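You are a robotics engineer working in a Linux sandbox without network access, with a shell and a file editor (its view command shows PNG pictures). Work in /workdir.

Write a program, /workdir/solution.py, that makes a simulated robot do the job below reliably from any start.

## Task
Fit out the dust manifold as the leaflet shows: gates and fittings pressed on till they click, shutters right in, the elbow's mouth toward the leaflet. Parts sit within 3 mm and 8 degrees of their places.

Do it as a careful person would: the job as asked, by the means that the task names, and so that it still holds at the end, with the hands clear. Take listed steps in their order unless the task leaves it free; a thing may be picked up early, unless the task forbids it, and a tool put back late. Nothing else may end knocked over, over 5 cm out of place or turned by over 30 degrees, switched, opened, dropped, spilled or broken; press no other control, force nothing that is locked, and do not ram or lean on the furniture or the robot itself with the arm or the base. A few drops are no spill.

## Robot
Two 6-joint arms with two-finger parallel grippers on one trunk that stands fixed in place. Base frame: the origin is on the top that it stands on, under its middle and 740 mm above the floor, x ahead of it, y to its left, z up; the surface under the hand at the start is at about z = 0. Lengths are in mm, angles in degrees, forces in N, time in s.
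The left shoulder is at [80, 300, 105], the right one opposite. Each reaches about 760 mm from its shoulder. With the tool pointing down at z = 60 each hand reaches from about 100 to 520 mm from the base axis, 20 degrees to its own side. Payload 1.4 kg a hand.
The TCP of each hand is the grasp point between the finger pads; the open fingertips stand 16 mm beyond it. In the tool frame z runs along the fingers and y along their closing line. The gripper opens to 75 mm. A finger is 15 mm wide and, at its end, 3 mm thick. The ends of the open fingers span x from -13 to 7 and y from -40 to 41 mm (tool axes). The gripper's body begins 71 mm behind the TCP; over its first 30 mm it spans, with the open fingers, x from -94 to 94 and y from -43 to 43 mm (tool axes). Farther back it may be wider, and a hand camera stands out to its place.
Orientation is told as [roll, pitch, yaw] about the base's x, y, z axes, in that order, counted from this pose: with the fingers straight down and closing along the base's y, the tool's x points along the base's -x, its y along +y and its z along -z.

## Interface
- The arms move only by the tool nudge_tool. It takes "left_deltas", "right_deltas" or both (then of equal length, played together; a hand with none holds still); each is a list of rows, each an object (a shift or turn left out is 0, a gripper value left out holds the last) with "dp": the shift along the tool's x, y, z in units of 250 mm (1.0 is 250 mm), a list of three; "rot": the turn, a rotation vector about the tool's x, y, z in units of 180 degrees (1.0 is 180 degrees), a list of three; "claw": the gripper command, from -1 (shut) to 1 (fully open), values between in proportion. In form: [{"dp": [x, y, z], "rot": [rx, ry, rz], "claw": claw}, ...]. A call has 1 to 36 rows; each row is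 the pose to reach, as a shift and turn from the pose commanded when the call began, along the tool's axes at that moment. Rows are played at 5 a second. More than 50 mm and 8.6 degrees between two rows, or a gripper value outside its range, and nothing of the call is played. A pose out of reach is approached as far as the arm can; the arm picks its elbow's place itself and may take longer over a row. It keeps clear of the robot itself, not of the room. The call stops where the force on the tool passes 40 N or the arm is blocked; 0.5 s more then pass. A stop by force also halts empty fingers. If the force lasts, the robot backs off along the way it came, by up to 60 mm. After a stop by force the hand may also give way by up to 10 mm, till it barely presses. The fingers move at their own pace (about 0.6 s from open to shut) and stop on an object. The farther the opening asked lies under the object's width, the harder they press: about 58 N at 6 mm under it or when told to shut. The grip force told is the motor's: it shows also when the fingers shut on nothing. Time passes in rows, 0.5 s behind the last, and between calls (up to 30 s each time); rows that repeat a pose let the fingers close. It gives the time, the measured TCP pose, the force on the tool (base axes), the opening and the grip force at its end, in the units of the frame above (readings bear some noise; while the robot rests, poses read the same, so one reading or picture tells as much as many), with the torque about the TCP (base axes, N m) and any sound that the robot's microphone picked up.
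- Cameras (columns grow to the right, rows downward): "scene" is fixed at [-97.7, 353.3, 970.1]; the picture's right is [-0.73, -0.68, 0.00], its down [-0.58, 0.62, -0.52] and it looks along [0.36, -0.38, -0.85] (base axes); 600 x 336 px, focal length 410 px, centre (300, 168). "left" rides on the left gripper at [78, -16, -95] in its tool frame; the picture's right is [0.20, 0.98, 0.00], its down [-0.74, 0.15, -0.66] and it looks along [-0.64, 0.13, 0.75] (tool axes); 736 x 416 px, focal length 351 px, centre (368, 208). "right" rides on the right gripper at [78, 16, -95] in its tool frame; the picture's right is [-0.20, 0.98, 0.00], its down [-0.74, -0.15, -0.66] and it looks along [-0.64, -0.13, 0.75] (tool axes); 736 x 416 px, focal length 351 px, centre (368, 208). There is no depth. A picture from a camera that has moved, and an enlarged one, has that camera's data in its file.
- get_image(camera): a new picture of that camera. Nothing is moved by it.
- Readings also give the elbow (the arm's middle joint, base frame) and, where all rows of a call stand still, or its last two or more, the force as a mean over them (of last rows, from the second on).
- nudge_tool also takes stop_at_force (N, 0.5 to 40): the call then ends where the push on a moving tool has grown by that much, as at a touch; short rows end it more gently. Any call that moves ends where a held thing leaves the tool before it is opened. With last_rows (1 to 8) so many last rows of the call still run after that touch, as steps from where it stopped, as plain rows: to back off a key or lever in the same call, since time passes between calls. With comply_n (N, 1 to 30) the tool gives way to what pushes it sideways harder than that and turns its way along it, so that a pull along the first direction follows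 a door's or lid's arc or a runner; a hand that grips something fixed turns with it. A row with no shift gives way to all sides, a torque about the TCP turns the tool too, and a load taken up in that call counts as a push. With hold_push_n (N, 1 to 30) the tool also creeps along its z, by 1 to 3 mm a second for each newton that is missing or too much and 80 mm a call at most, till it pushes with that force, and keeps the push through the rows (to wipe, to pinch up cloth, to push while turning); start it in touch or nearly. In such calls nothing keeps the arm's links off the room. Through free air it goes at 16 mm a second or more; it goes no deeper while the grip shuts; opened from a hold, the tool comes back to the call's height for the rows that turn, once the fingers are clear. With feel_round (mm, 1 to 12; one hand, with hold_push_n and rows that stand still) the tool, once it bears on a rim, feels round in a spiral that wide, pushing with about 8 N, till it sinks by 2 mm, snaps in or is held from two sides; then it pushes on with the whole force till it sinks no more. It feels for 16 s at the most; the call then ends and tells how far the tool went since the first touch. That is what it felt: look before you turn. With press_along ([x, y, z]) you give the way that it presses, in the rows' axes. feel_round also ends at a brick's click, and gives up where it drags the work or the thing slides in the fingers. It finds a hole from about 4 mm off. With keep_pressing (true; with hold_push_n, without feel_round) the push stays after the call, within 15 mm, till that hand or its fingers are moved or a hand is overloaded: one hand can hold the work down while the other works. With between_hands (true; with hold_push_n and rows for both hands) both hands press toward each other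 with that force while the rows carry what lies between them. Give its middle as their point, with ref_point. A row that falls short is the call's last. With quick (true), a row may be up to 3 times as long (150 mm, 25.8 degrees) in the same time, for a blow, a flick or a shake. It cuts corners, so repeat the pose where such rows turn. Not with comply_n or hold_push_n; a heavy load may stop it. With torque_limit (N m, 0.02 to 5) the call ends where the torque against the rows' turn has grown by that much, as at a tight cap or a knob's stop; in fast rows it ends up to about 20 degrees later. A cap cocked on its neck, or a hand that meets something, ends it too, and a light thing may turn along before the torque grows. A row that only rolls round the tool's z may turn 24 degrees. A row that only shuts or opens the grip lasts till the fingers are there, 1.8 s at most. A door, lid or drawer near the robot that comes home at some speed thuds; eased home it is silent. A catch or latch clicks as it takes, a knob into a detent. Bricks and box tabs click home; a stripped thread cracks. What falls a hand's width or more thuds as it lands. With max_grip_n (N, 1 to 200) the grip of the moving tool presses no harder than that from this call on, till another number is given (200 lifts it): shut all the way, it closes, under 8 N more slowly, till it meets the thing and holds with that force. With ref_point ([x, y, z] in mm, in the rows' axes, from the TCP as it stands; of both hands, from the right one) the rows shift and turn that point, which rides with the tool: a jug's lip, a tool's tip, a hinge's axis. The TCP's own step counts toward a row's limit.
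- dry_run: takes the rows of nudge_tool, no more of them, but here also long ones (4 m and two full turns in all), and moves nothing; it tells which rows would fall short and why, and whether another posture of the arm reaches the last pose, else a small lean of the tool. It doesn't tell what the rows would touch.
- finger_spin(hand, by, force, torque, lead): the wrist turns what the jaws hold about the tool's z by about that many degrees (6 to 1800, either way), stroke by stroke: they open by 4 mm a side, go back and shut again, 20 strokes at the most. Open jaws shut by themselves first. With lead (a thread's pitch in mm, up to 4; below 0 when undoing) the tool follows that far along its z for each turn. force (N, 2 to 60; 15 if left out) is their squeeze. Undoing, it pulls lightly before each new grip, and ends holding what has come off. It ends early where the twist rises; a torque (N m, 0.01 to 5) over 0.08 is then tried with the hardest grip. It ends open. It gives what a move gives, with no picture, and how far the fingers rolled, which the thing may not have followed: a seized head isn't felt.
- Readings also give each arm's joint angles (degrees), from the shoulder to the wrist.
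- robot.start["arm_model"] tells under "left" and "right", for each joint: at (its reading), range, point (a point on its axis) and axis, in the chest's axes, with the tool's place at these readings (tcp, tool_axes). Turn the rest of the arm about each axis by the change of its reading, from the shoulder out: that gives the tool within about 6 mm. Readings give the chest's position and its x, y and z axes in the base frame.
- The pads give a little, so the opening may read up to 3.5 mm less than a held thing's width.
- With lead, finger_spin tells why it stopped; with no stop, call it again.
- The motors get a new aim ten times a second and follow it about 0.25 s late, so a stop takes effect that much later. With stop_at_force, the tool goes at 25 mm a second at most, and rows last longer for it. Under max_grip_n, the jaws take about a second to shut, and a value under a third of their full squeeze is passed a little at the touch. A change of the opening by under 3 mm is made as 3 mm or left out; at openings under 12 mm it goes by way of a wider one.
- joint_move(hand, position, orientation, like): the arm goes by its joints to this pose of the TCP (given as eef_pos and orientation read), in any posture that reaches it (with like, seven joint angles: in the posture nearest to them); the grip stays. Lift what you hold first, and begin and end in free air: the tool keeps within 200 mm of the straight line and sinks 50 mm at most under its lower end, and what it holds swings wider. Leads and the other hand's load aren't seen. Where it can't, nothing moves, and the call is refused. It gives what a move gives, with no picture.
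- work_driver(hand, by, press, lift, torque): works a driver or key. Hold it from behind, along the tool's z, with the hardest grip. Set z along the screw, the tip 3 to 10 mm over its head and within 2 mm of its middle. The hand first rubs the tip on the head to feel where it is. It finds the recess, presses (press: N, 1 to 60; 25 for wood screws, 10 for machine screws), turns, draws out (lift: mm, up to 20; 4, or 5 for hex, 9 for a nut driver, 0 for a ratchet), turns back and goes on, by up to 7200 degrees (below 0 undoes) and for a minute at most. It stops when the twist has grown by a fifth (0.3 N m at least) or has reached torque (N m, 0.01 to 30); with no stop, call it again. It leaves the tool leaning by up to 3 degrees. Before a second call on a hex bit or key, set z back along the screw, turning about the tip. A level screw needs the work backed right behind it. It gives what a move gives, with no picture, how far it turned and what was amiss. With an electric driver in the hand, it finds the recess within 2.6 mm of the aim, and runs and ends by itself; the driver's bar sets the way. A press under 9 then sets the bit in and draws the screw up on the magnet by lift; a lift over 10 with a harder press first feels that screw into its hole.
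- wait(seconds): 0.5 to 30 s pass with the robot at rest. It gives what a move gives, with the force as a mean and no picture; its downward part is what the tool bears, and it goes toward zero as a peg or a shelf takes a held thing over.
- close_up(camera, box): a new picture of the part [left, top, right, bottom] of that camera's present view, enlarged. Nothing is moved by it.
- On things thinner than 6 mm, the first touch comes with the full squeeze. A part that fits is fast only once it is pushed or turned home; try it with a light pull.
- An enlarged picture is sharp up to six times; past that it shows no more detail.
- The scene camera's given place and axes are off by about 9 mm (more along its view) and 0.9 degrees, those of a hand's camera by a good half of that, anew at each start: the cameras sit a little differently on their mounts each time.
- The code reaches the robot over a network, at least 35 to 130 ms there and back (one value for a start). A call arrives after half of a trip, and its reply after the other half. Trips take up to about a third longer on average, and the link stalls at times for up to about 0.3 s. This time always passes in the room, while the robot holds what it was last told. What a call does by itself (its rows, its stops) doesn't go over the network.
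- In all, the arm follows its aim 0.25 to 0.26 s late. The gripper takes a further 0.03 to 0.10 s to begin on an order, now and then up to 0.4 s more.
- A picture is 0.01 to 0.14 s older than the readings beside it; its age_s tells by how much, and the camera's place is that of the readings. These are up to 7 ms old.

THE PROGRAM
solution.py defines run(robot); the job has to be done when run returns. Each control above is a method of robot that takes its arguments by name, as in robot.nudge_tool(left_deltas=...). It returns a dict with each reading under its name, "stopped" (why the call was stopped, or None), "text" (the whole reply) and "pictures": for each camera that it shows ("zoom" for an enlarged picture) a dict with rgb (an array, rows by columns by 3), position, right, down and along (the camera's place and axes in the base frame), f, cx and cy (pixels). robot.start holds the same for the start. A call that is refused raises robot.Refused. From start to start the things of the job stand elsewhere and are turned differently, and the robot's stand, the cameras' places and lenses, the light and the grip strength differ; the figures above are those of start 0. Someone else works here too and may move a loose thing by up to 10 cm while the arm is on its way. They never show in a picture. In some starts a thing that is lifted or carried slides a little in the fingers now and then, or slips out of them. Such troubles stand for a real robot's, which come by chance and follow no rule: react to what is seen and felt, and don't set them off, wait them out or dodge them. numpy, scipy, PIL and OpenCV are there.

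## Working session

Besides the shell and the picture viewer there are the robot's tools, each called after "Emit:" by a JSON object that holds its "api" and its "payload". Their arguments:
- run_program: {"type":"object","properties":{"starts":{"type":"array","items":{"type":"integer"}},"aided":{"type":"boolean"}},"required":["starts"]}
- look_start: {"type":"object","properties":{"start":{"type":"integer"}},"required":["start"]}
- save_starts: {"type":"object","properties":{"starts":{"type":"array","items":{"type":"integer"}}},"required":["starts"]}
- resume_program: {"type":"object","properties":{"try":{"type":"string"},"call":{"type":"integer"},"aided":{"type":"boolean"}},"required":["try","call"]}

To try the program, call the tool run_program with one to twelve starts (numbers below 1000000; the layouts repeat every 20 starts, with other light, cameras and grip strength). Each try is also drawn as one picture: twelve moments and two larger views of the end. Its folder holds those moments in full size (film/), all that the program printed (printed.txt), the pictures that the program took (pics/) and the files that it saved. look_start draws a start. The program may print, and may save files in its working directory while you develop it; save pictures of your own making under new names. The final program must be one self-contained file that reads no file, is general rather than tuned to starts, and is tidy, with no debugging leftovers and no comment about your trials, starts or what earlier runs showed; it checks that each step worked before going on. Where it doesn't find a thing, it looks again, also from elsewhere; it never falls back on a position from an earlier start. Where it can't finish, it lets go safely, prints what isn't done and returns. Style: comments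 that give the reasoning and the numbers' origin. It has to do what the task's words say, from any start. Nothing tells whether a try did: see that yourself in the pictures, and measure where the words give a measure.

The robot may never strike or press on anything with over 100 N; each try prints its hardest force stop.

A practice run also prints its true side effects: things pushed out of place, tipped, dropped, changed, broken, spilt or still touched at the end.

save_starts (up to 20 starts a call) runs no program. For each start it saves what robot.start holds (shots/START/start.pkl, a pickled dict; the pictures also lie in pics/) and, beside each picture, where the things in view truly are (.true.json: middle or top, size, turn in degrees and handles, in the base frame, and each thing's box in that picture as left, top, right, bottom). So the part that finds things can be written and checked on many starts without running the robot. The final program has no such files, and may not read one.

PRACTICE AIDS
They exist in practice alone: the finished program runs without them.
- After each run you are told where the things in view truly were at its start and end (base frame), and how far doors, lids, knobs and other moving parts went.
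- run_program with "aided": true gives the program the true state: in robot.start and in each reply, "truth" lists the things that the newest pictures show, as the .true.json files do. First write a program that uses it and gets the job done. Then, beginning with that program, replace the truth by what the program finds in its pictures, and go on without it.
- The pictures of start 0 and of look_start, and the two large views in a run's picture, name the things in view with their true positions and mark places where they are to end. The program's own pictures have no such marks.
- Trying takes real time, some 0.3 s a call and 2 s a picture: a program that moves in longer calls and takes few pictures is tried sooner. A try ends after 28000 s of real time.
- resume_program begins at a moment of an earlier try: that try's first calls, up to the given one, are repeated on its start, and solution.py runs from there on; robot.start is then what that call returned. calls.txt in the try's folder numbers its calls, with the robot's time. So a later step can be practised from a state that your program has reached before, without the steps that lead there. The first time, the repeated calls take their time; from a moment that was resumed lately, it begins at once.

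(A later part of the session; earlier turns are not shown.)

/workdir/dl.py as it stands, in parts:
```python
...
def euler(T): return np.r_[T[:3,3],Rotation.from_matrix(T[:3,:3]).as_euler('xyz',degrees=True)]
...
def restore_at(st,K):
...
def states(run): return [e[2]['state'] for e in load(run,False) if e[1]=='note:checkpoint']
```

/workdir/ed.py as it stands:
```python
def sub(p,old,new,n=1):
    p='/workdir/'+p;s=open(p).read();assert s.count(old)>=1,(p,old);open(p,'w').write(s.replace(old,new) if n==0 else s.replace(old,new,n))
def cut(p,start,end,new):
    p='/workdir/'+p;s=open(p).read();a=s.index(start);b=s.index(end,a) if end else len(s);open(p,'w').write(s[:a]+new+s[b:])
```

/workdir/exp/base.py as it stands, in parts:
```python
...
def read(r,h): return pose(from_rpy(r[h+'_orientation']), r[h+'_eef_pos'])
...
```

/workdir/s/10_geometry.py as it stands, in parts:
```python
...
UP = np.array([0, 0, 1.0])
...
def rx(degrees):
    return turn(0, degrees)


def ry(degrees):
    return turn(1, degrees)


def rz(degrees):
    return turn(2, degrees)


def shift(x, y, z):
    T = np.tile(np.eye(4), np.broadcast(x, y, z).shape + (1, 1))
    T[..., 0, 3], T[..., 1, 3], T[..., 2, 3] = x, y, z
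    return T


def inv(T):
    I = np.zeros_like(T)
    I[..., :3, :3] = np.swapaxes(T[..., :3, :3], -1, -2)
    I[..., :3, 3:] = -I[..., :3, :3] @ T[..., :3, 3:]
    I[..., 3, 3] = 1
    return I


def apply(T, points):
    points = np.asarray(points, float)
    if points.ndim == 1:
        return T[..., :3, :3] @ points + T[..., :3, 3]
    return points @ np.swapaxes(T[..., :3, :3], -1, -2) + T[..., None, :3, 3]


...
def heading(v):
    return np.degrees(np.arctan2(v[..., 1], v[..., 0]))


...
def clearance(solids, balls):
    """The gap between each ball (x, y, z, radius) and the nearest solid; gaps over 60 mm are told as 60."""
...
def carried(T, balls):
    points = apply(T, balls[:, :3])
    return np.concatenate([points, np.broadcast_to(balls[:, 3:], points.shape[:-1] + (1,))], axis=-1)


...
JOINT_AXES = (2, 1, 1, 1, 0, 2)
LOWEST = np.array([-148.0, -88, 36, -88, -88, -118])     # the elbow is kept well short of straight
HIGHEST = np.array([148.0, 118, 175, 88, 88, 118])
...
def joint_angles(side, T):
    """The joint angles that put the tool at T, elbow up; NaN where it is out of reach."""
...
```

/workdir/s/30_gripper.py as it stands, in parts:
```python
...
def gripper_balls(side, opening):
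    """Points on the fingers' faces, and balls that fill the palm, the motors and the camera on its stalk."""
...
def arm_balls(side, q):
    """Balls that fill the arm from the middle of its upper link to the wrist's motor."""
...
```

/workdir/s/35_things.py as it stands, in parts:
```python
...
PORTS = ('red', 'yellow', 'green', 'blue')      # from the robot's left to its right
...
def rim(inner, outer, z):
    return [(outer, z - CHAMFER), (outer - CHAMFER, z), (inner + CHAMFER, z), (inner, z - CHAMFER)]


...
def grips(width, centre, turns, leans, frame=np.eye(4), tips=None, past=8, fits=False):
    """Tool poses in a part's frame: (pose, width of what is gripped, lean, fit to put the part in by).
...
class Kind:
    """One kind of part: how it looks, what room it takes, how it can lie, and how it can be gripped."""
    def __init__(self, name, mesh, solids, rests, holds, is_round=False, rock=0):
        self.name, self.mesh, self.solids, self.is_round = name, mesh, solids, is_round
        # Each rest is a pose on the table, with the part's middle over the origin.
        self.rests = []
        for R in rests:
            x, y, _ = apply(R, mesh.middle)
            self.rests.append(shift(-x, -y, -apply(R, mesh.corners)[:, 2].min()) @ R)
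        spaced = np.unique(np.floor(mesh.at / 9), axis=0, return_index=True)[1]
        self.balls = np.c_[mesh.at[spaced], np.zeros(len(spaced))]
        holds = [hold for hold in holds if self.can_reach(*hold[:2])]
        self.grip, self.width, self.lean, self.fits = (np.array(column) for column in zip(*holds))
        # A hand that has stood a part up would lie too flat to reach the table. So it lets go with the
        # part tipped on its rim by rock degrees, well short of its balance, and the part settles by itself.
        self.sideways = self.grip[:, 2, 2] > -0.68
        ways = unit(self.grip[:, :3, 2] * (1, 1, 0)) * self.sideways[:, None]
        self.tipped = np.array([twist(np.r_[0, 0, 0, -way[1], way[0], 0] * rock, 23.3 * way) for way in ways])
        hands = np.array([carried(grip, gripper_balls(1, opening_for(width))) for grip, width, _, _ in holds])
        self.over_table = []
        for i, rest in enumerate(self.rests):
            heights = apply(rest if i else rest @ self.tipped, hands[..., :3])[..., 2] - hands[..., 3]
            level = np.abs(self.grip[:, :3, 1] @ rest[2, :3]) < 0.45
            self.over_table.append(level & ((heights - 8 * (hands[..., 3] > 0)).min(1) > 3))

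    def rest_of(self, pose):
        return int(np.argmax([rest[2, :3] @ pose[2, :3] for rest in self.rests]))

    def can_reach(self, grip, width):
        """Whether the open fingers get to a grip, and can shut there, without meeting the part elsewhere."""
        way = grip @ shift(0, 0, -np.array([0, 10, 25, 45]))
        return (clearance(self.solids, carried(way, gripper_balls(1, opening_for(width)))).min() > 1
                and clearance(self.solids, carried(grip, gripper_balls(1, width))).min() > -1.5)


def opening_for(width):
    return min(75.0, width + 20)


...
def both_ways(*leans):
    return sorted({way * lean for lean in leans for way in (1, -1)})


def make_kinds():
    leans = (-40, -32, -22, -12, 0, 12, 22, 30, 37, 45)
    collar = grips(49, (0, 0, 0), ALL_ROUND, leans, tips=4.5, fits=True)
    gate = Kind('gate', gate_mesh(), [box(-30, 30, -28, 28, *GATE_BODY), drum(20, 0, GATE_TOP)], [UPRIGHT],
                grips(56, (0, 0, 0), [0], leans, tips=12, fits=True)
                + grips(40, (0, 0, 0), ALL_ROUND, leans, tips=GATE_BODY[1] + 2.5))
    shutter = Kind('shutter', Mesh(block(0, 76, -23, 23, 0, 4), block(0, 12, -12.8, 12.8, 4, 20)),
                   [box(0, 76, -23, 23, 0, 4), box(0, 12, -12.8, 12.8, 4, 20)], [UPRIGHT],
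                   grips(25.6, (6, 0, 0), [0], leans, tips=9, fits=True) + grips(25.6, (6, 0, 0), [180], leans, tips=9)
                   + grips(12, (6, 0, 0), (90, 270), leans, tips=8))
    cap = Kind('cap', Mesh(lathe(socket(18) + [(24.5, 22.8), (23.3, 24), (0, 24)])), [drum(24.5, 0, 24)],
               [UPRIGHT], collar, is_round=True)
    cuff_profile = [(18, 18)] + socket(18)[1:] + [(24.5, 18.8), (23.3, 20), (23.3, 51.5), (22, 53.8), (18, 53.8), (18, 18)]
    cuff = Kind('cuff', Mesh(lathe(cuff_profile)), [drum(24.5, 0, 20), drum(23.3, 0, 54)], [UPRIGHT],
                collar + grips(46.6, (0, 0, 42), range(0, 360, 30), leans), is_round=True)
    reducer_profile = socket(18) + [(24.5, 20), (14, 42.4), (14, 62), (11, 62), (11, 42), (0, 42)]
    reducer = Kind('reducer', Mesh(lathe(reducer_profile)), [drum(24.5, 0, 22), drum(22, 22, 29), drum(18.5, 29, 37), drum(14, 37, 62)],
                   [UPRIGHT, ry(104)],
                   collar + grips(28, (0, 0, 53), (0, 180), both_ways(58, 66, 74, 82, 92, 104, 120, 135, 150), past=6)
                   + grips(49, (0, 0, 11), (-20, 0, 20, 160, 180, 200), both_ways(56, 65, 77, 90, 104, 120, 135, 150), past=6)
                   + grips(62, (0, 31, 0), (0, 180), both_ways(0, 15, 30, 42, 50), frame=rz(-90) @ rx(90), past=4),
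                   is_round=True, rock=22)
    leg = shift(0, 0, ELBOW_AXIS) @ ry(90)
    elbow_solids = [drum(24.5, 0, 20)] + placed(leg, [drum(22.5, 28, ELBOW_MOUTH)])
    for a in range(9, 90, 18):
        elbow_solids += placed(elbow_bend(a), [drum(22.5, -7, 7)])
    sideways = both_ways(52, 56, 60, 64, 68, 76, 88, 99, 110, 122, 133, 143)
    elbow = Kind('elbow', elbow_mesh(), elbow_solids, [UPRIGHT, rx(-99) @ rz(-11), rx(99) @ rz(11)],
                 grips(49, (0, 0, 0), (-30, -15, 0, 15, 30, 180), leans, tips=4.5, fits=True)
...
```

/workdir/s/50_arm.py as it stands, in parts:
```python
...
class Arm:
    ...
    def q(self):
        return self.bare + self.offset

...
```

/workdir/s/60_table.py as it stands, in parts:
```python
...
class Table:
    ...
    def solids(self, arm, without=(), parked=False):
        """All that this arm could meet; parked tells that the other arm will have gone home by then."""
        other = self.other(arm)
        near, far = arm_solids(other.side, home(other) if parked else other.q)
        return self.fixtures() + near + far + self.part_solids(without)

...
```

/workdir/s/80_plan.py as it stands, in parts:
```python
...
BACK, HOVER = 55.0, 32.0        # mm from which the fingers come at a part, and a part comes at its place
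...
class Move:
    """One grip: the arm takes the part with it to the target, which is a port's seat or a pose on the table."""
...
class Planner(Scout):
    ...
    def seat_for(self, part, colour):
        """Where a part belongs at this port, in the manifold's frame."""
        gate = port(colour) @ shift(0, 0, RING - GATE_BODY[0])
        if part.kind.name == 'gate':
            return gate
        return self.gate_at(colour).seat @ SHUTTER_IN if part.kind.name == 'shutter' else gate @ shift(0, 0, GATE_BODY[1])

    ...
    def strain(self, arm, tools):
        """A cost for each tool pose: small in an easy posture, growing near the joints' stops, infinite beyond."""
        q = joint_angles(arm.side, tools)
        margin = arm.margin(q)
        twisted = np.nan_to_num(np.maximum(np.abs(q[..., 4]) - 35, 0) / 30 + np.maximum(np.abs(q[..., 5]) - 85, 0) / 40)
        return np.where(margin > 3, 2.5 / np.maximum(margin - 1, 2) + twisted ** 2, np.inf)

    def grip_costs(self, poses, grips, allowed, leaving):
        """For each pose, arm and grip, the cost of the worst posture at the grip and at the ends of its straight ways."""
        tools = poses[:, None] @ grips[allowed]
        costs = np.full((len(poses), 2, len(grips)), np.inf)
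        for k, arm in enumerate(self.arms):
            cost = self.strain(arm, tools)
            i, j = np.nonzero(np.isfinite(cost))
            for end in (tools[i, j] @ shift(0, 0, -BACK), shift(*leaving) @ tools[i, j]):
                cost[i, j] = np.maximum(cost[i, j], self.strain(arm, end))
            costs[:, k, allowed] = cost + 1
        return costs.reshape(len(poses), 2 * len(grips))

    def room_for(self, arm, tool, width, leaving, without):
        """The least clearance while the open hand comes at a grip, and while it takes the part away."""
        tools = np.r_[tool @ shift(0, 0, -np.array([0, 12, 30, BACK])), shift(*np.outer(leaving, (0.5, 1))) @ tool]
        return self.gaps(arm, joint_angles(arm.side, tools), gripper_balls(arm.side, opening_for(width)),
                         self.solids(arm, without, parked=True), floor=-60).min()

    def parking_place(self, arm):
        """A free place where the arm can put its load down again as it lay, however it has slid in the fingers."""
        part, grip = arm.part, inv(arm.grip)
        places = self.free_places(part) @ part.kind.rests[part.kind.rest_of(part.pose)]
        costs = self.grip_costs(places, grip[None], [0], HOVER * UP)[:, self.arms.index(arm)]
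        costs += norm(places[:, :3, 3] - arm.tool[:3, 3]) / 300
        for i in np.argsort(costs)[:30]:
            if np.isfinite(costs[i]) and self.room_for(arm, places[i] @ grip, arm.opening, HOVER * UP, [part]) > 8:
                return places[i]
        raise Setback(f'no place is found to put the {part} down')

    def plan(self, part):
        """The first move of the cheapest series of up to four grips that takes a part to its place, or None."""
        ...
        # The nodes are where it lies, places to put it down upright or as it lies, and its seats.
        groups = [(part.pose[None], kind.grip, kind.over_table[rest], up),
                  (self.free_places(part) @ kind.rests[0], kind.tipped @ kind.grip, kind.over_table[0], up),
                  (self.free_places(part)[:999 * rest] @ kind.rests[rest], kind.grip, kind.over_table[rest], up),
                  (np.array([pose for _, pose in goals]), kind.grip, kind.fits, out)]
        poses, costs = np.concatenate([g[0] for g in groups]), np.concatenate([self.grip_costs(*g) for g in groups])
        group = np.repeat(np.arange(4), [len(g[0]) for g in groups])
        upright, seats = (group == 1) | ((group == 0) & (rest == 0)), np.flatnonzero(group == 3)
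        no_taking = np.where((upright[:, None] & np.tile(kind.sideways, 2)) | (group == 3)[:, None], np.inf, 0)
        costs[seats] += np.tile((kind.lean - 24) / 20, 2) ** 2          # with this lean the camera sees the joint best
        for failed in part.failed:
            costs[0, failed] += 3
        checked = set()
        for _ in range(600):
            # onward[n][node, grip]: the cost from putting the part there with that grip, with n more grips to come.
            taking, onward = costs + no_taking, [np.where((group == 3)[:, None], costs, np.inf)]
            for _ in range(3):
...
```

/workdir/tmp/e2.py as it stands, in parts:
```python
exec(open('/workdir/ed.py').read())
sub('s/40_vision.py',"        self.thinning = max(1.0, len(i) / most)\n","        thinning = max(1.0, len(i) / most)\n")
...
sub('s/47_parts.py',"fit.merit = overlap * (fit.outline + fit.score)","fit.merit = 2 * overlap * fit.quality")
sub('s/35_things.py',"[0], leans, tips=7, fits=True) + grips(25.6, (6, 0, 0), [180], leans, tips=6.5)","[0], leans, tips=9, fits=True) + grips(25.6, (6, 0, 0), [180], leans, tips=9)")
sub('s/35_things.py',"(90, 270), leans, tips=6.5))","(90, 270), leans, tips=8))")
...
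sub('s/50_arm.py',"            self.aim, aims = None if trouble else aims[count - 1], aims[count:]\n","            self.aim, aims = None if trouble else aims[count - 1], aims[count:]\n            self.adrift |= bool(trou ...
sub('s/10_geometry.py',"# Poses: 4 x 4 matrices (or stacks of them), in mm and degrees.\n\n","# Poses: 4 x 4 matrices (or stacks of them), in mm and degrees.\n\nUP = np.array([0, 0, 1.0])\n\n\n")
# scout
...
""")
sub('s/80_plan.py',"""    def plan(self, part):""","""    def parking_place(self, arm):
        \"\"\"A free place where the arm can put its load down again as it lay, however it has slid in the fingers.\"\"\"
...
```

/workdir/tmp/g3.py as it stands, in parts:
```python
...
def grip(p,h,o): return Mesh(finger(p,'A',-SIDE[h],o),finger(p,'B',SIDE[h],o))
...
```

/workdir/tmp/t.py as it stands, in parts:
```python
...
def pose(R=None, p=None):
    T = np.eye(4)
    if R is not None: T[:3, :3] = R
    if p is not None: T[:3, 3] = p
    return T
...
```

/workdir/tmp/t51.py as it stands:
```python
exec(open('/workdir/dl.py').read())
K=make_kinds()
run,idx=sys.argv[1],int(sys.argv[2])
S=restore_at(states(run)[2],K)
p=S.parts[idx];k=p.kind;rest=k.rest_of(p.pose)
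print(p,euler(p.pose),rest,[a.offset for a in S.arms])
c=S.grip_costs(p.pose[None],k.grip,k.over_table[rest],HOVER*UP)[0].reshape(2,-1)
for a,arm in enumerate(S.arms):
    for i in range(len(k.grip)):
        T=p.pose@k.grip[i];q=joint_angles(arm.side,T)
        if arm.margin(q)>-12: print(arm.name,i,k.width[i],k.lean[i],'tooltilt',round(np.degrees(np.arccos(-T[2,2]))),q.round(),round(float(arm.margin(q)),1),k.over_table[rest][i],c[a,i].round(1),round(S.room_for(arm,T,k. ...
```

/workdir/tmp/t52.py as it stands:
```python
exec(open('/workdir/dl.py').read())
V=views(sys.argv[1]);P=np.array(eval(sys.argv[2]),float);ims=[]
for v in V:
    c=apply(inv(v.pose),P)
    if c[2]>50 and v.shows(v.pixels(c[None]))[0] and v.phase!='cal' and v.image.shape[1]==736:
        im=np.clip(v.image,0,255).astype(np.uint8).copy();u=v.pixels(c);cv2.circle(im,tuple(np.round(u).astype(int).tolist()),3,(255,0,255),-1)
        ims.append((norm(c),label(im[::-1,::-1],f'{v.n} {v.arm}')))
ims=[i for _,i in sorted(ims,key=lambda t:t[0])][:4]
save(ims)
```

```bash
cd /workdir; export OMP_NUM_THREADS=1 OPENBLAS_NUM_THREADS=1; cat ed.py; cat > tmp/e1.py <<'E'
exec(open('/workdir/ed.py').read())
sub('s/10_geometry.py',"LOWEST = np.array([-148.0, -88, 36, -88, -88, -118])     # the elbow is kept well short of straight",
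"LOWEST = np.array([-148.0, -88, 21, -88, -88, -118])      # the elbow is kept short of straight, which is 14")
sub('s/80_plan.py',"""        twisted = np.nan_to_num(np.maximum(np.abs(q[..., 4]) - 35, 0) / 30 + np.maximum(np.abs(q[..., 5]) - 85, 0) / 40)
        return np.where(margin > 3, 2.5 / np.maximum(margin - 1, 2) + twisted ** 2, np.inf)""",
"""        twisted = np.maximum(np.abs(q[..., 4]) - 35, 0) / 30 + np.maximum(np.abs(q[..., 5]) - 85, 0) / 40
        stretched = np.maximum(52 - q[..., 2], 0) / 14
        return np.where(margin > 3, 2.5 / np.maximum(margin - 1, 2) + twisted ** 2 + stretched ** 2, np.inf)""")
sub('s/35_things.py',"grips(49, (0, 0, 11), (-20, 0, 20, 160, 180, 200), both_ways(56, 65, 77, 90, 104, 120, 135, 150), past=6)",
"grips(49, (0, 0, 11), (-20, 0, 20, 160, 180, 200), both_ways(56, 65, 77, 90, 104, 120, 135, 143, 150, 157), past=5)")
sub('s/35_things.py',"""                   + grips(12, (6, 0, 0), (90, 270), leans, tips=8))""",
"""                   + grips(12, (6, 0, 0), (90, 270), leans, tips=8) + grips(46, (42, 0, 0), (0, 180), (-22, -10, 0, 10, 22), tips=-1))""")
sub('s/35_things.py',"""            self.over_table.append(level & ((heights - 8 * (hands[..., 3] > 0)).min(1) > 3))""",
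"""            self.over_table.append(level & ((heights - 8 * (hands[..., 3] > 0)).min(1) > np.where(self.scraping & (i == 0), -3, 3)))""")
sub('s/35_things.py',"""        self.over_table = []
""","""        self.scraping = (hands[..., 2].min(1) < 1) & ~self.sideways         # grips with the fingertips on the table
        self.over_table = []
""")
sub('s/80_plan.py',"""        no_taking = np.where((upright[:, None] & np.tile(kind.sideways, 2)) | (group == 3)[:, None], np.inf, 0)""",
"""        no_taking = np.where((upright[:, None] & np.tile(kind.sideways, 2)) | (group == 3)[:, None], np.inf, 3 * np.tile(kind.scraping, 2))""")
E
python3 tmp/e1.py
cat > tmp/t55.py <<'E'
exec(open('/workdir/dl.py').read())
K=make_kinds()
for n,k in K.items(): print(n,len(k.grip),k.scraping.sum(),[o.sum() for o in k.over_table])
rng=np.random.default_rng(0)
for run,idx in (('019_start10',4),('019_start16',9)):
  st=states(run)[2]
  for trial in range(12):
    S=restore_at(st,K)
    yaw0=S.calibration.values[20];D=shift(*rng.normal(0,8,2),0)@rz(rng.uniform(-4.5,4.5)-yaw0) if trial else np.eye(4)
    M=D@S.manifold;S.calibration.values=S.calibration.values.copy();S.calibration.values[18:]=M[0,3],M[1,3],heading(M[:3,0])
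    for a in S.arms: a.offset=rng.normal(0,[2,1,1,3,3,3]) if trial else a.offset
    for p in S.parts: p.pose=D@p.pose
    for g in S.parts[:4]: g.seat=S.seat_for(g,g.colour);g.move=Move(g,S.arms[0],0,g.pose,False,g.colour,0)
    if idx>8:
        for g,c in zip(S.parts[4:8],PORTS): g.seat=S.seat_for(g,c);g.move=Move(g,S.arms[0],0,g.pose,False,c,0)
    p=S.parts[idx];t=time.time();m=S.plan(p)
    print(run,euler(p.pose)[[0,1,5]],m and (m.arm.name,m.width,p.kind.lean[m.choice%len(p.kind.grip)],round(m.cost,1),joint_angles(m.arm.side,p.pose@m.grip).round()),round(time.time()-t,1))
E
python3 tmp/t55.py
```

```text
def sub(p,old,new,n=1):
    p='/workdir/'+p;s=open(p).read();assert s.count(old)>=1,(p,old);open(p,'w').write(s.replace(old,new) if n==0 else s.replace(old,new,n))
def cut(p,start,end,new):
    p='/workdir/'+p;s=open(p).read();a=s.index(start);b=s.index(end,a) if end else len(s);open(p,'w').write(s[:a]+new+s[b:])
gate 250 0 [np.int64(250)]
shutter 50 10 [np.int64(50)]
cap 240 0 [np.int64(240)]
cuff 360 0 [np.int64(360)]
reducer 404 0 [np.int64(280), np.int64(73)]
elbow 109 0 [np.int64(37), np.int64(42), np.int64(42)]
019_start10 [ 104.42 -220.65   27.81] ('right', np.float64(46.0), np.int64(-22), np.float64(7.4), array([ 39.,   7., 133.,  61.,   5., -10.])) 0.2
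019_start10 [  85.01 -230.26   22.61] None 0.1
019_start10 [  95.88 -226.25   27.12] ('right', np.float64(46.0), np.int64(-22), np.float64(8.0), array([ 39.,   5., 136.,  61.,   6., -11.])) 0.2
019_start10 [  79.3  -229.61   23.46] ('right', np.float64(46.0), np.int64(-22), np.float64(9.3), array([ 39.,   1., 140.,  60.,   7., -14.])) 0.2
019_start10 [ 102.07 -208.91   27.85] ('right', np.float64(46.0), np.int64(-10), np.float64(7.5), array([ 44.,  -5., 139.,  55.,   4., -16.])) 0.2
019_start10 [  82.3  -237.9    23.06] None 0.2
019_start10 [  88.33 -228.48   26.39] ('right', np.float64(46.0), np.int64(-22), np.float64(8.8), array([ 40.,   3., 137.,  61.,   6., -12.])) 0.2
019_start10 [ 114.51 -201.75   31.08] ('left', np.float64(25.6), np.int64(45), np.float64(5.5), array([-73.,  46.,  68.,  54., -44., -71.])) 0.3
019_start10 [  98.09 -224.46   28.83] ('right', np.float64(46.0), np.int64(-22), np.float64(7.7), array([ 40.,   6., 135.,  61.,   5., -10.])) 0.2
019_start10 [  98.09 -219.44   24.58] ('right', np.float64(46.0), np.int64(-22), np.float64(7.5), array([ 39.,   6., 135.,  61.,   6., -13.])) 0.2
019_start10 [ 110.46 -210.5    27.22] ('right', np.float64(46.0), np.int64(-10), np.float64(7.4), array([ 42.,  -4., 138.,  55.,   4., -14.])) 0.2
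019_start10 [ 105.02 -218.59   28.57] ('right', np.float64(46.0), np.int64(-22), np.float64(7.5), array([ 40.,   8., 133.,  61.,   5., -10.])) 0.2
019_start16 [ 673.21 -558.29  113.24] None 0.3
019_start16 [ 621.58 -614.17  108.24] None 0.3
019_start16 [ 602.98 -640.28  106.65] None 0.4
019_start16 [ 632.74 -627.53  108.02] None 0.3
019_start16 [ 635.3  -583.75  109.39] None 0.4
019_start16 [ 648.41 -590.7   109.71] None 0.3
019_start16 [ 684.78 -559.62  113.37] None 0.4
019_start16 [ 670.88 -574.5   112.31] None 0.3
019_start16 [ 651.68 -598.69  108.96] None 0.3
019_start16 [ 635.5  -610.41  109.43] None 0.4
019_start16 [ 675.16 -562.33  112.46] None 0.3
019_start16 [ 656.4  -586.    111.41] None 0.3
```

```bash
cd /workdir; export OMP_NUM_THREADS=1 OPENBLAS_NUM_THREADS=1; python3 tmp/t51.py 019_start16 9 | grep -v "tooltilt 1[0-9][0-9]"; cat > tmp/t56.py <<'E'
exec(open('/workdir/dl.py').read())
K=make_kinds();k=K['reducer']
for i in range(240,len(k.grip)):
    if k.width[i]==49 and abs(k.lean[i])>130:
        T=k.rests[1]@k.grip[i];b=carried(T,gripper_balls(1,69));h=b[:,2]-b[:,3]
        if T[2,2]<0: print(i,k.lean[i],euler(T).round(),h[b[:,3]==0].min().round(1),h[b[:,3]>0].min().round(1),k.over_table[1][i])
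E
python3 tmp/t56.py
```

```text
grey reducer [ 673.21 -558.29   27.05  179.79   75.86  113.24] 1 [array([ 4.1 ,  1.41, -1.06,  4.39, -0.19,  1.4 ]), array([ 4.3 , -0.  , -0.88, -5.64, -1.46,  2.43])]
right 266 49 -157 tooltilt 98 [-11.  74.  68. -62. -47.  28.] 31.4 False inf -67.0
right 267 49 -157 tooltilt 99 [-11.  77.  62. -65. -55.  13.] 29.1 False inf -56.7
right 268 49 -157 tooltilt 98 [-10.  79.  57. -63. -63.  -4.] 26.2 False inf -55.5
right 271 49 -157 tooltilt 54 [-12.  65.  55.  16. -35. 126.] -5.5 False inf -37.7
right 277 49 -150 tooltilt 48 [-14.  64.  50.  24. -28. 125.] -4.1 False inf -29.8
right 283 49 -143 tooltilt 42 [-15.  65.  44.  34. -22. 124.] -3.5 True inf -16.6
right 289 49 -135 tooltilt 35 [-17.  70.  29.  48. -14. 124.] -3.7 True inf nan
right 376 49 150 tooltilt 48 [-20.  75.  16.  46. -24. -50.] -4.1 True inf nan
right 382 49 157 tooltilt 54 [-18.  64.  42.  27. -31. -49.] 21.5 False inf -34.6
269 -157 [-28.   2.  33. 150. -48.  28.] -20.5 -6.3 False
270 -157 [-28.   0.  33. 180. -53.   0.] -4.4 2.0 False
271 -157 [ -28.   -2.   33. -150.  -48.  -28.] -20.5 -6.3 False
275 -150 [-27.   2.  34. 153. -42.  23.] -7.1 7.1 False
276 -150 [-27.   0.  34. 180. -46.   0.] 9.8 16.2 True
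277 -150 [ -27.   -2.   34. -153.  -42.  -23.] -7.1 7.1 False
281 -143 [-26.   3.  35. 156. -36.  20.] 6.5 20.4 True
282 -143 [-26.   0.  35. 180. -39.   0.] 20.4 30.3 True
283 -143 [ -26.   -3.   35. -156.  -36.  -20.] 6.5 20.4 True
287 -135 [-24.   3.  35. 158. -28.  16.] 8.2 35.3 True
288 -135 [-24.   0.  36. 180. -31.   0.] 20.3 46.1 True
289 -135 [ -24.   -3.   35. -158.  -28.  -16.] 8.2 35.3 True
362 135 [ -26.    2.   34. -158.   28. -164.] 5.5 67.3 True
363 135 [-26.   0.  35. 180.  31. 180.] 17.3 62.6 True
364 135 [-26.  -2.  34. 158.  28. 164.] 5.5 55.4 True
368 143 [ -27.    2.   34. -156.   36. -160.] 4.9 49.3 True
369 143 [-27.   0.  34. 180.  39. 180.] 16.7 43.3 True
370 143 [-27.  -2.  34. 156.  36. 160.] 4.9 37.4 True
374 150 [ -28.    2.   33. -153.   42. -157.] 4.6 32.9 True
375 150 [-28.   0.  33. 180.  46. 180.] 16.4 25.9 True
376 150 [-28.  -2.  33. 153.  42. 157.] 4.6 21.0 True
380 157 [ -29.    1.   32. -150.   48. -152.] 4.4 16.3 True
381 157 [-29.   0.  32. 180.  53. 180.] 16.2 8.3 False
382 157 [-29.  -1.  32. 150.  48. 152.] 4.4 4.3 False
```

```bash
cd /workdir; export OMP_NUM_THREADS=1 OPENBLAS_NUM_THREADS=1; cat > tmp/t57.py <<'E'
exec(open('/workdir/dl.py').read())
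K=make_kinds()
st=states('019_start16')[-1]
S=restore_at(st,K);S2=restore_at(states('019_start16')[2],K);p=S.parts[9];p.pose=S2.parts[9].pose;arm=S.arms[1];k=p.kind
print(euler(inv(S.manifold)@p.pose), [ (euler(s[0]) if isinstance(s[0],np.ndarray) and s[0].shape==(4,4) else s) for s in S.leaflet])
T=p.pose@k.grip[382]
for name,tools in (('grip',T[None]),('back',(T@shift(0,0,-BACK))[None]),('up',(shift(0,0,HOVER)@T)[None])):
    q=joint_angles(-1,tools)[0];hand=carried(tools[0],gripper_balls(-1,69));ab=arm_balls(-1,q)
    for j,s in enumerate(S.solids(arm,[p],True)):
        for nm,b in (('hand',hand),('arm',ab)):
            c=clearance([s],b)
            if c.min()<10: print(name,j,nm,c.min().round(1),apply(inv(S.manifold),b[c.argmin(),:3]),b[c.argmin(),3])
E
python3 tmp/t57.py; sed -n 95,140p s/10_geometry.py; cat s/45_manifold.py | sed -n 40,70p; python3 tmp/t52.py 019_start16 "(673,-558,27)"
```

```text
[ 158.74 -345.     27.05  179.79   75.86  109.64] [array([213.08, -10.77,  62.84,  -0.  ,  30.  ,   2.  ])]
grip 9 hand -34.6 [ 140.91 -210.77   33.07] 18.0
back 9 hand -7.1 [ 118.97 -171.73   65.01] 18.0
up 9 hand -24.9 [ 140.91 -210.77   65.07] 18.0
# Solids, for keeping clear of things: (frame, half sizes in x, y, z, rounding about z).

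def box(x0, x1, y0, y1, z0, z1):
    return shift((x0 + x1) / 2, (y0 + y1) / 2, (z0 + z1) / 2), ((x1 - x0) / 2, (y1 - y0) / 2, (z1 - z0) / 2, 0)


def drum(radius, z0, z1):
    return shift(0, 0, (z0 + z1) / 2), (0, 0, (z1 - z0) / 2, radius)


def placed(T, solids):
    return [(T @ frame, size) for frame, size in solids]


def clearance(solids, balls):
    """The gap between each ball (x, y, z, radius) and the nearest solid; gaps over 60 mm are told as 60."""
    flat = balls.reshape(-1, 4)
    gap = np.full(len(flat), 60.0)
    for frame, (a, b, c, rounding) in solids:
        near = np.flatnonzero(norm(flat[:, :3] - frame[:3, 3]) - flat[:, 3] < 60 + np.hypot(np.hypot(a, b) + rounding, c))
        if len(near):
            p = np.abs((flat[near, :3] - frame[:3, 3]) @ frame[:3, :3]) - (a, b, c)
            out = np.maximum(p, 0)
            side = np.hypot(out[:, 0], out[:, 1]) + np.minimum(np.maximum(p[:, 0], p[:, 1]), 0) - rounding
            d = np.hypot(np.maximum(side, 0), out[:, 2]) + np.minimum(np.maximum(side, p[:, 2]), 0)
            gap[near] = np.minimum(gap[near], d - flat[near, 3])
    return gap.reshape(balls.shape[:-1])


def screened(solids, eye, points):
    """Which lines of sight pass through one of the solids, each taken as a box."""
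    hit = np.zeros(np.broadcast(eye[..., 0], points[..., 0]).shape, bool)
    for frame, (a, b, c, rounding) in solids:
        half = np.array([a + 0.9 * rounding, b + 0.9 * rounding, c])
        start, way = (eye - frame[:3, 3]) @ frame[:3, :3], (points - eye) @ frame[:3, :3] + 1e-9
        t0, t1 = (-half - start) / way, (half - start) / way
        hit |= np.maximum(np.minimum(t0, t1).max(-1), 0) < np.minimum(np.maximum(t0, t1).min(-1), 1)
    return hit


def carried(T, balls):
    points = apply(T, balls[:, :3])
    return np.concatenate([points, np.broadcast_to(balls[:, 3:], points.shape[:-1] + (1,))], axis=-1)


# ---------------------------------------------------------------------------------------------
    which, pixels = [k for k, _ in row], np.array([uv for _, uv in row])
    pivot = apply(guess, COLLARS.mean(0))

    def misfit(change):
        return np.r_[(view.project(apply(twist(change, pivot) @ guess, COLLARS[which])) - pixels).ravel() / 1.5,
                     change / (30, 30, 30, 4, 4, 4)]
    guess = twist(least_squares(misfit, np.zeros(6), loss='soft_l1').x, pivot) @ guess
    # Collars in a row don't tell the roll about that row, so several rolls are tried.
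    starts = [guess @ twist(np.array([0, 0, 0, 0, roll, 0.0]), COLLARS.mean(0)) for roll in (0, -3.5, 3.5, -7, 7)]
    return best_fit(view, mesh, guess, (8, 8, 8, 6, 6, 4), (3, 2, 1.4, 1, 0.7, 0.5, 0.4), starts=starts, hops=12)


def find_leaflet(fits):
    """The leaflet's pose in the manifold's frame, from the manifold's fits. It is 420 x 306 mm and leans back."""
    spots = [(0, y, z, 0, np.sign(y), 0) for y in (-210, 210) for z in range(15, 300, 25)]
    spots = np.array(spots + [(0, y, z, 0, 0, np.sign(z - 1)) for z in (0, 306) for y in range(-190, 200, 38)], float)
    x, y, yaw = (a.ravel() for a in np.meshgrid(range(50, 115, 3), range(-90, 90, 3), range(-5, 6)))
    poses, total = shift(x, y, 0) @ rz(yaw) @ ry(30), 0
    for fit in fits:
        # Paper is brighter than wood and wall, above all in blue.
        view, blue = fit.view, np.log(fit.view.image[..., 2] + 6)
        uv = [view.project(apply(fit.pose @ poses, spots[:, :3] + mm * spots[:, 3:])) for mm in (-3, 3, 7)]
        step = view.lookup(blue, uv[0]) - np.maximum(view.lookup(blue, uv[1]), view.lookup(blue, uv[2]))
        total = total + (np.clip(step, -0.15, 0.15) * view.shows(uv[1])).sum(1)
    return poses[np.argmax(total)]
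```

View /workdir/runs/019_start16/film.png

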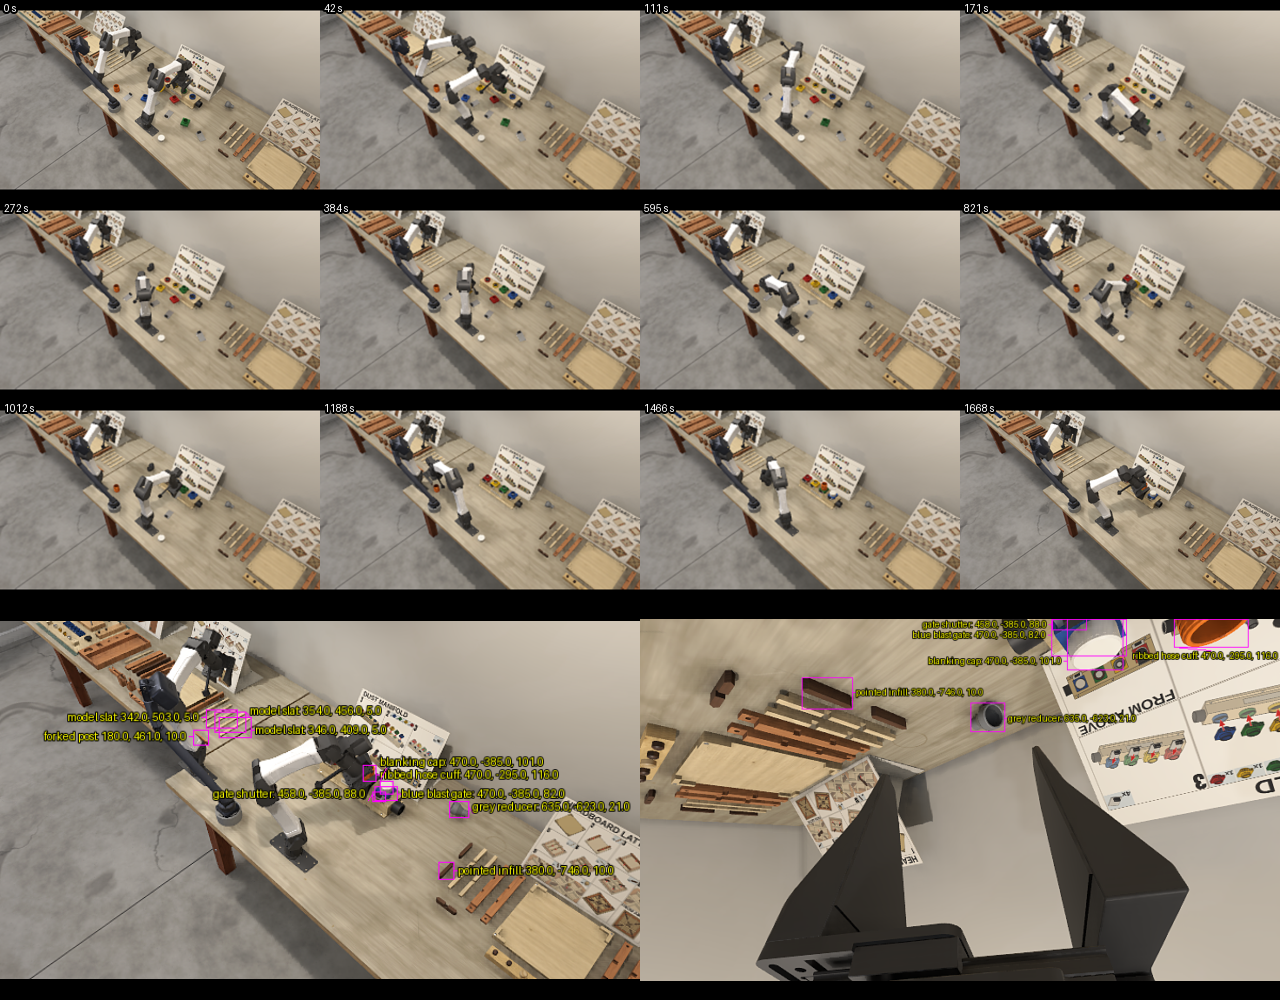

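```bash
cd /workdir; export OMP_NUM_THREADS=1 OPENBLAS_NUM_THREADS=1; cat > tmp/e2.py <<'E'
exec(open('/workdir/ed.py').read())
sub('s/35_things.py',"""                   + grips(62, (0, 31, 0), (0, 180), both_ways(0, 15, 30, 42, 50), frame=rz(-90) @ rx(90), past=4),""",
"""                   + grips(62, (0, 31, 0), (0, 180), both_ways(0, 15, 30, 42, 50), frame=rz(-90) @ rx(90), past=4) + askew,""")
sub('s/35_things.py',"""    reducer = Kind('reducer',""","""    # Askew by the cone's 25 degrees, one pad lies flat on the cone and the other takes the foot's rim.
    askew = [hold for way in (25, -25) for roll in (-15, 0, 15) for hold in
             grips(53, (0, 0, 0), (0, 180), both_ways(135, 147, 155), frame=shift(0, 0, 13) @ rz(roll) @ rx(way), past=5)]
    reducer = Kind('reducer',""")
E
python3 tmp/e2.py; python3 tmp/t55.py | tail -19;  python3 tmp/t51.py 019_start16 9 | grep -v "tooltilt 1[0-9][0-9]" | grep " 53 "
```

```text
019_start10 [  82.3  -237.9    23.06] None 0.2
019_start10 [  88.33 -228.48   26.39] ('right', np.float64(46.0), np.int64(-22), np.float64(8.8), array([ 40.,   3., 137.,  61.,   6., -12.])) 0.2
019_start10 [ 114.51 -201.75   31.08] ('left', np.float64(25.6), np.int64(45), np.float64(5.5), array([-73.,  46.,  68.,  54., -44., -71.])) 0.3
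019_start10 [  98.09 -224.46   28.83] ('right', np.float64(46.0), np.int64(-22), np.float64(7.7), array([ 40.,   6., 135.,  61.,   5., -10.])) 0.2
019_start10 [  98.09 -219.44   24.58] ('right', np.float64(46.0), np.int64(-22), np.float64(7.5), array([ 39.,   6., 135.,  61.,   6., -13.])) 0.2
019_start10 [ 110.46 -210.5    27.22] ('right', np.float64(46.0), np.int64(-10), np.float64(7.4), array([ 42.,  -4., 138.,  55.,   4., -14.])) 0.2
019_start10 [ 105.02 -218.59   28.57] ('right', np.float64(46.0), np.int64(-22), np.float64(7.5), array([ 40.,   8., 133.,  61.,   5., -10.])) 0.2
019_start16 [ 673.21 -558.29  113.24] None 0.3
019_start16 [ 621.58 -614.17  108.24] ('right', np.int64(53), np.int64(147), np.float64(11.1), array([-29.,  64.,  38.,  35.,  -9., -17.])) 0.4
019_start16 [ 602.98 -640.28  106.65] ('right', np.int64(53), np.int64(147), np.float64(9.3), array([-32.,  62.,  41.,  33.,  -8., -16.])) 0.4
019_start16 [ 632.74 -627.53  108.02] None 0.3
019_start16 [ 635.3  -583.75  109.39] ('right', np.int64(53), np.int64(147), np.float64(10.0), array([-26.,  63.,  39.,  34., -10., -19.])) 0.4
019_start16 [ 648.41 -590.7   109.71] None 0.3
019_start16 [ 684.78 -559.62  113.37] None 0.3
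019_start16 [ 670.88 -574.5   112.31] None 0.3
019_start16 [ 651.68 -598.69  108.96] None 0.3
019_start16 [ 635.5  -610.41  109.43] None 0.3
019_start16 [ 675.16 -562.33  112.46] None 0.3
019_start16 [ 656.4  -586.    111.41] None 0.3
right 440 53 -155 tooltilt 96 [-18.  63.  87. -66. -20.   9.] 27.4 False inf -48.6
right 462 53 155 tooltilt 52 [-21.  62.  46.  21. -13. -18.] 25.4 False inf -1.3
right 472 53 147 tooltilt 53 [-24.  59.  52.  16.  -4. -28.] 31.6 False inf 2.2
right 474 53 155 tooltilt 60 [-23.  55.  66.  -0.  -9. -27.] 46.2 False inf 0.2
```

```bash
cd /workdir; export OMP_NUM_THREADS=1 OPENBLAS_NUM_THREADS=1; cat > tmp/t58.py <<'E'
exec(open('/workdir/dl.py').read())
K=make_kinds()
S=restore_at(states('019_start16')[-1],K);S2=restore_at(states('019_start16')[2],K);p=S.parts[9];p.pose=S2.parts[9].pose;arm=S.arms[1];k=p.kind;arm.offset=np.zeros(6)
P=shift(*p.pose[:2,3],k.rests[1][2,3])@rz(113.24-180)@ry(104)
solids=S.solids(arm,[p],True);out=[]
for past in (5,2):
  for way,w in ((25,53),(-25,53),(0,49)):
   for roll in range(-40,41,10):
    for lean in both_ways(*range(130,170,4)):
      for a in (0,180):
        g=grips(w,(0,0,0),[a],[lean],frame=shift(0,0,13 if way else 10)@rz(roll)@rx(way),past=past)[0][0]
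        T=P@g
        if T[2,2]>0: continue
        q=joint_angles(arm.side,T)
        if np.isnan(q).any() or abs(q[5])>113 or q[2]<25: continue
        b=carried(T,gripper_balls(1,w+20));h=(b[:,2]-b[:,3]);f,c=h[b[:,3]==0].min().round(1),h[b[:,3]>0].min().round(1)
        b=carried(T,gripper_balls(-1,w+20));h=(b[:,2]-b[:,3]);f,c2=h[b[:,3]==0].min().round(1),h[b[:,3]>0].min().round(1)
        if f>2 and c2>9: out.append((round(q[2]),past,way,roll,lean,a,round(np.degrees(np.arccos(-T[2,2]))),q.round().tolist(),float(f),float(c),float(c2),round(float(S.room_for(arm,T,w,HOVER*UP,[p])),1),bool(k.can_reach(g,w))))
for o in sorted(out,key=lambda o:-o[0])[:40]: print(o)
E
python3 tmp/t58.py
```

```text
(65, 2, -25, 20, 150, 0, 58, [-24.0, 54.0, 65.0, 2.0, -5.0, -31.0], 2.2, -2.7, 11.9, -3.6, True)
(59, 2, -25, 20, 146, 0, 55, [-25.0, 56.0, 59.0, 10.0, -2.0, -31.0], 2.5, 6.8, 21.3, 0.6, True)
(52, 2, -25, 10, 150, 0, 53, [-23.0, 59.0, 52.0, 17.0, -8.0, -24.0], 7.9, 9.4, 18.6, 1.6, True)
(50, 5, -25, 10, 150, 0, 53, [-23.0, 60.0, 50.0, 18.0, -7.0, -24.0], 6.0, 7.6, 16.8, 1.9, True)
(50, 2, -25, 20, 142, 0, 51, [-26.0, 60.0, 50.0, 19.0, 1.0, -30.0], 2.7, 16.1, 30.7, 10.3, True)
(45, 2, 0, 20, 158, 0, 56, [-18.0, 63.0, 45.0, 25.0, -32.0, -49.0], 6.3, 3.9, 15.8, -38.0, True)
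(44, 5, 0, 20, 158, 0, 56, [-18.0, 63.0, 44.0, 25.0, -32.0, -49.0], 4.6, 2.2, 14.1, -35.8, True)
(44, 2, -25, 0, 154, 0, 52, [-21.0, 62.0, 44.0, 24.0, -13.0, -18.0], 13.6, 12.2, 15.9, 0.8, True)
(42, 5, -25, 0, 154, 0, 52, [-21.0, 63.0, 42.0, 24.0, -13.0, -18.0], 11.7, 10.3, 14.0, 1.2, True)
(40, 2, -25, 10, 146, 0, 49, [-24.0, 64.0, 40.0, 28.0, -5.0, -25.0], 8.1, 19.4, 28.5, 11.7, True)
(38, 5, -25, 10, 146, 0, 49, [-24.0, 65.0, 38.0, 28.0, -5.0, -24.0], 6.2, 17.4, 26.6, 10.9, True)
(38, 2, -25, 20, 138, 0, 48, [-26.0, 65.0, 38.0, 29.0, 3.0, -30.0], 3.0, 25.4, 40.0, 15.8, True)
(37, 2, 0, 20, 154, 0, 52, [-19.0, 66.0, 37.0, 32.0, -28.0, -50.0], 6.5, 13.6, 25.5, -32.8, True)
(35, 5, 0, 20, 154, 0, 52, [-19.0, 67.0, 35.0, 33.0, -28.0, -50.0], 4.7, 11.7, 23.7, -34.7, True)
(35, 2, -25, -10, 158, 0, 51, [-20.0, 66.0, 35.0, 29.0, -18.0, -11.0], 15.6, 15.4, 13.6, -1.5, True)
(35, 2, 0, 30, 142, 0, 45, [-23.0, 66.0, 35.0, 36.0, -13.0, -56.0], 2.4, 39.1, 56.5, nan, True)
(33, 5, -25, -10, 158, 0, 51, [-20.0, 67.0, 33.0, 30.0, -18.0, -11.0], 13.7, 13.5, 11.7, nan, True)
(25, 2, -25, -20, 162, 0, 51, [-18.0, 71.0, 25.0, 35.0, -22.0, -4.0], 10.0, 19.5, 12.3, nan, True)
(25, 2, -25, 0, 150, 0, 48, [-22.0, 70.0, 25.0, 38.0, -11.0, -18.0], 13.9, 22.4, 26.1, nan, True)
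```

```bash
cd /workdir; export OMP_NUM_THREADS=1 OPENBLAS_NUM_THREADS=1; cat > tmp/e3.py <<'E'
exec(open('/workdir/ed.py').read())
sub('s/35_things.py',"for roll in (-15, 0, 15) for hold in","for roll in (-17, -9, 0, 9, 17) for hold in")
sub('s/35_things.py',"grips(53, (0, 0, 0), (0, 180), both_ways(135, 147, 155), frame=shift(0, 0, 13) @ rz(roll) @ rx(way), past=5)]",
"grips(53, (0, 0, 0), [0], (135, 142, 146, 150), frame=shift(0, 0, 13) @ rz(roll) @ rx(way), past=3)]")
cut('s/35_things.py',"        hands = np.array([carried(grip","    def rest_of","""        hands = np.array([[carried(grip, gripper_balls(side, opening_for(width))) for grip, width, _, _ in holds] for side in (1, -1)])
        self.scraping = (hands[0, ..., 2].min(1) < 1) & ~self.sideways      # grips with the fingertips on the table
        self.over_table = []                                                # for each rest, arm and grip
        for i, rest in enumerate(self.rests):
            heights = apply(rest if i else rest @ self.tipped, hands[..., :3])[..., 2] - hands[..., 3]
            level = np.abs(self.grip[:, :3, 1] @ rest[2, :3]) < 0.45
            self.over_table.append(level & ((heights - 8 * (hands[..., 3] > 0)).min(2) > np.where(self.scraping & (i == 0), -3, 3)))

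""")
cut('s/80_plan.py',"        tools = poses[:, None] @ grips[allowed]","            cost = self.strain(arm, tools)","""        costs = np.full((len(poses), 2, len(grips)), np.inf)
        for k, (arm, allowed) in enumerate(zip(self.arms, np.broadcast_to(allowed, (2, len(grips))))):
            tools = poses[:, None] @ grips[allowed]
""")
sub('s/80_plan.py',"self.grip_costs(places, grip[None], [0], HOVER * UP)","self.grip_costs(places, grip[None], True, HOVER * UP)")
E
python3 tmp/e3.py; sed -i 's/k.over_table\[rest\]\[i\]/k.over_table[rest][a,i]/' tmp/t51.py; python3 tmp/t55.py; grep -n "def apply" -A6 s/10_geometry.py
```

```text
gate 250 0 [np.int64(500)]
shutter 50 10 [np.int64(100)]
cap 240 0 [np.int64(480)]
cuff 360 0 [np.int64(720)]
reducer 444 0 [np.int64(560), np.int64(220)]
elbow 109 0 [np.int64(74), np.int64(84), np.int64(84)]
019_start10 [ 104.42 -220.65   27.81] ('right', np.float64(46.0), np.int64(-22), np.float64(7.4), array([ 39.,   7., 133.,  61.,   5., -10.])) 0.2
019_start10 [  85.01 -230.26   22.61] None 0.1
019_start10 [  95.88 -226.25   27.12] ('right', np.float64(46.0), np.int64(-22), np.float64(8.0), array([ 39.,   5., 136.,  61.,   6., -11.])) 0.2
019_start10 [  79.3  -229.61   23.46] ('right', np.float64(46.0), np.int64(-22), np.float64(9.3), array([ 39.,   1., 140.,  60.,   7., -14.])) 0.2
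019_start10 [ 102.07 -208.91   27.85] ('right', np.float64(46.0), np.int64(-10), np.float64(7.5), array([ 44.,  -5., 139.,  55.,   4., -16.])) 0.2
019_start10 [  82.3  -237.9    23.06] None 0.2
019_start10 [  88.33 -228.48   26.39] ('right', np.float64(46.0), np.int64(-22), np.float64(8.8), array([ 40.,   3., 137.,  61.,   6., -12.])) 0.2
019_start10 [ 114.51 -201.75   31.08] ('left', np.float64(25.6), np.int64(45), np.float64(5.5), array([-73.,  46.,  68.,  54., -44., -71.])) 0.3
019_start10 [  98.09 -224.46   28.83] ('right', np.float64(46.0), np.int64(-22), np.float64(7.7), array([ 40.,   6., 135.,  61.,   5., -10.])) 0.2
019_start10 [  98.09 -219.44   24.58] ('right', np.float64(46.0), np.int64(-22), np.float64(7.5), array([ 39.,   6., 135.,  61.,   6., -13.])) 0.2
019_start10 [ 110.46 -210.5    27.22] ('right', np.float64(46.0), np.int64(-10), np.float64(7.4), array([ 42.,  -4., 138.,  55.,   4., -14.])) 0.2
019_start10 [ 105.02 -218.59   28.57] ('right', np.float64(46.0), np.int64(-22), np.float64(7.5), array([ 40.,   8., 133.,  61.,   5., -10.])) 0.2
019_start16 [ 673.21 -558.29  113.24] ('right', np.int64(53), np.int64(142), np.float64(8.2), array([-25.,  63.,  43.,  25.,  -0., -28.])) 0.4
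019_start16 [ 621.58 -614.17  108.24] ('right', np.int64(53), np.int64(142), np.float64(6.5), array([-32.,  55.,  58.,  18.,   1., -27.])) 0.4
019_start16 [ 602.98 -640.28  106.65] ('right', np.int64(53), np.int64(142), np.float64(6.5), array([-35.,  54.,  59.,  17.,   2., -26.])) 0.4
019_start16 [ 632.74 -627.53  108.02] ('right', np.int64(53), np.int64(142), np.float64(7.4), array([-33.,  61.,  47.,  23.,   1., -27.])) 0.4
019_start16 [ 635.3  -583.75  109.39] ('right', np.int64(53), np.int64(142), np.float64(6.6), array([-29.,  54.,  59.,  17.,  -0., -29.])) 0.4
019_start16 [ 648.41 -590.7   109.71] ('right', np.int64(53), np.int64(142), np.float64(7.0), array([-29.,  59.,  50.,  21.,  -0., -29.])) 0.4
019_start16 [ 684.78 -559.62  113.37] None 0.4
019_start16 [ 670.88 -574.5   112.31] ('right', np.int64(53), np.int64(142), np.float64(9.6), array([-27.,  65.,  39.,  27.,   0., -28.])) 0.4
019_start16 [ 651.68 -598.69  108.96] ('right', np.int64(53), np.int64(142), np.float64(7.6), array([-29.,  61.,  46.,  24.,  -0., -29.])) 0.4
019_start16 [ 635.5  -610.41  109.43] ('right', np.int64(53), np.int64(142), np.float64(6.9), array([-31.,  58.,  51.,  21.,   1., -27.])) 0.5
019_start16 [ 675.16 -562.33  112.46] ('right', np.int64(53), np.int64(142), np.float64(9.0), array([-25.,  64.,  40.,  26.,  -1., -29.])) 0.4
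019_start16 [ 656.4  -586.    111.41] ('right', np.int64(53), np.int64(142), np.float64(7.6), array([-28.,  61.,  46.,  23.,   1., -28.])) 0.4
50:def apply(T, points):
51-    points = np.asarray(points, float)
52-    if points.ndim == 1:
53-        return T[..., :3, :3] @ points + T[..., :3, 3]
54-    return points @ np.swapaxes(T[..., :3, :3], -1, -2) + T[..., None, :3, 3]
55-
56-
```

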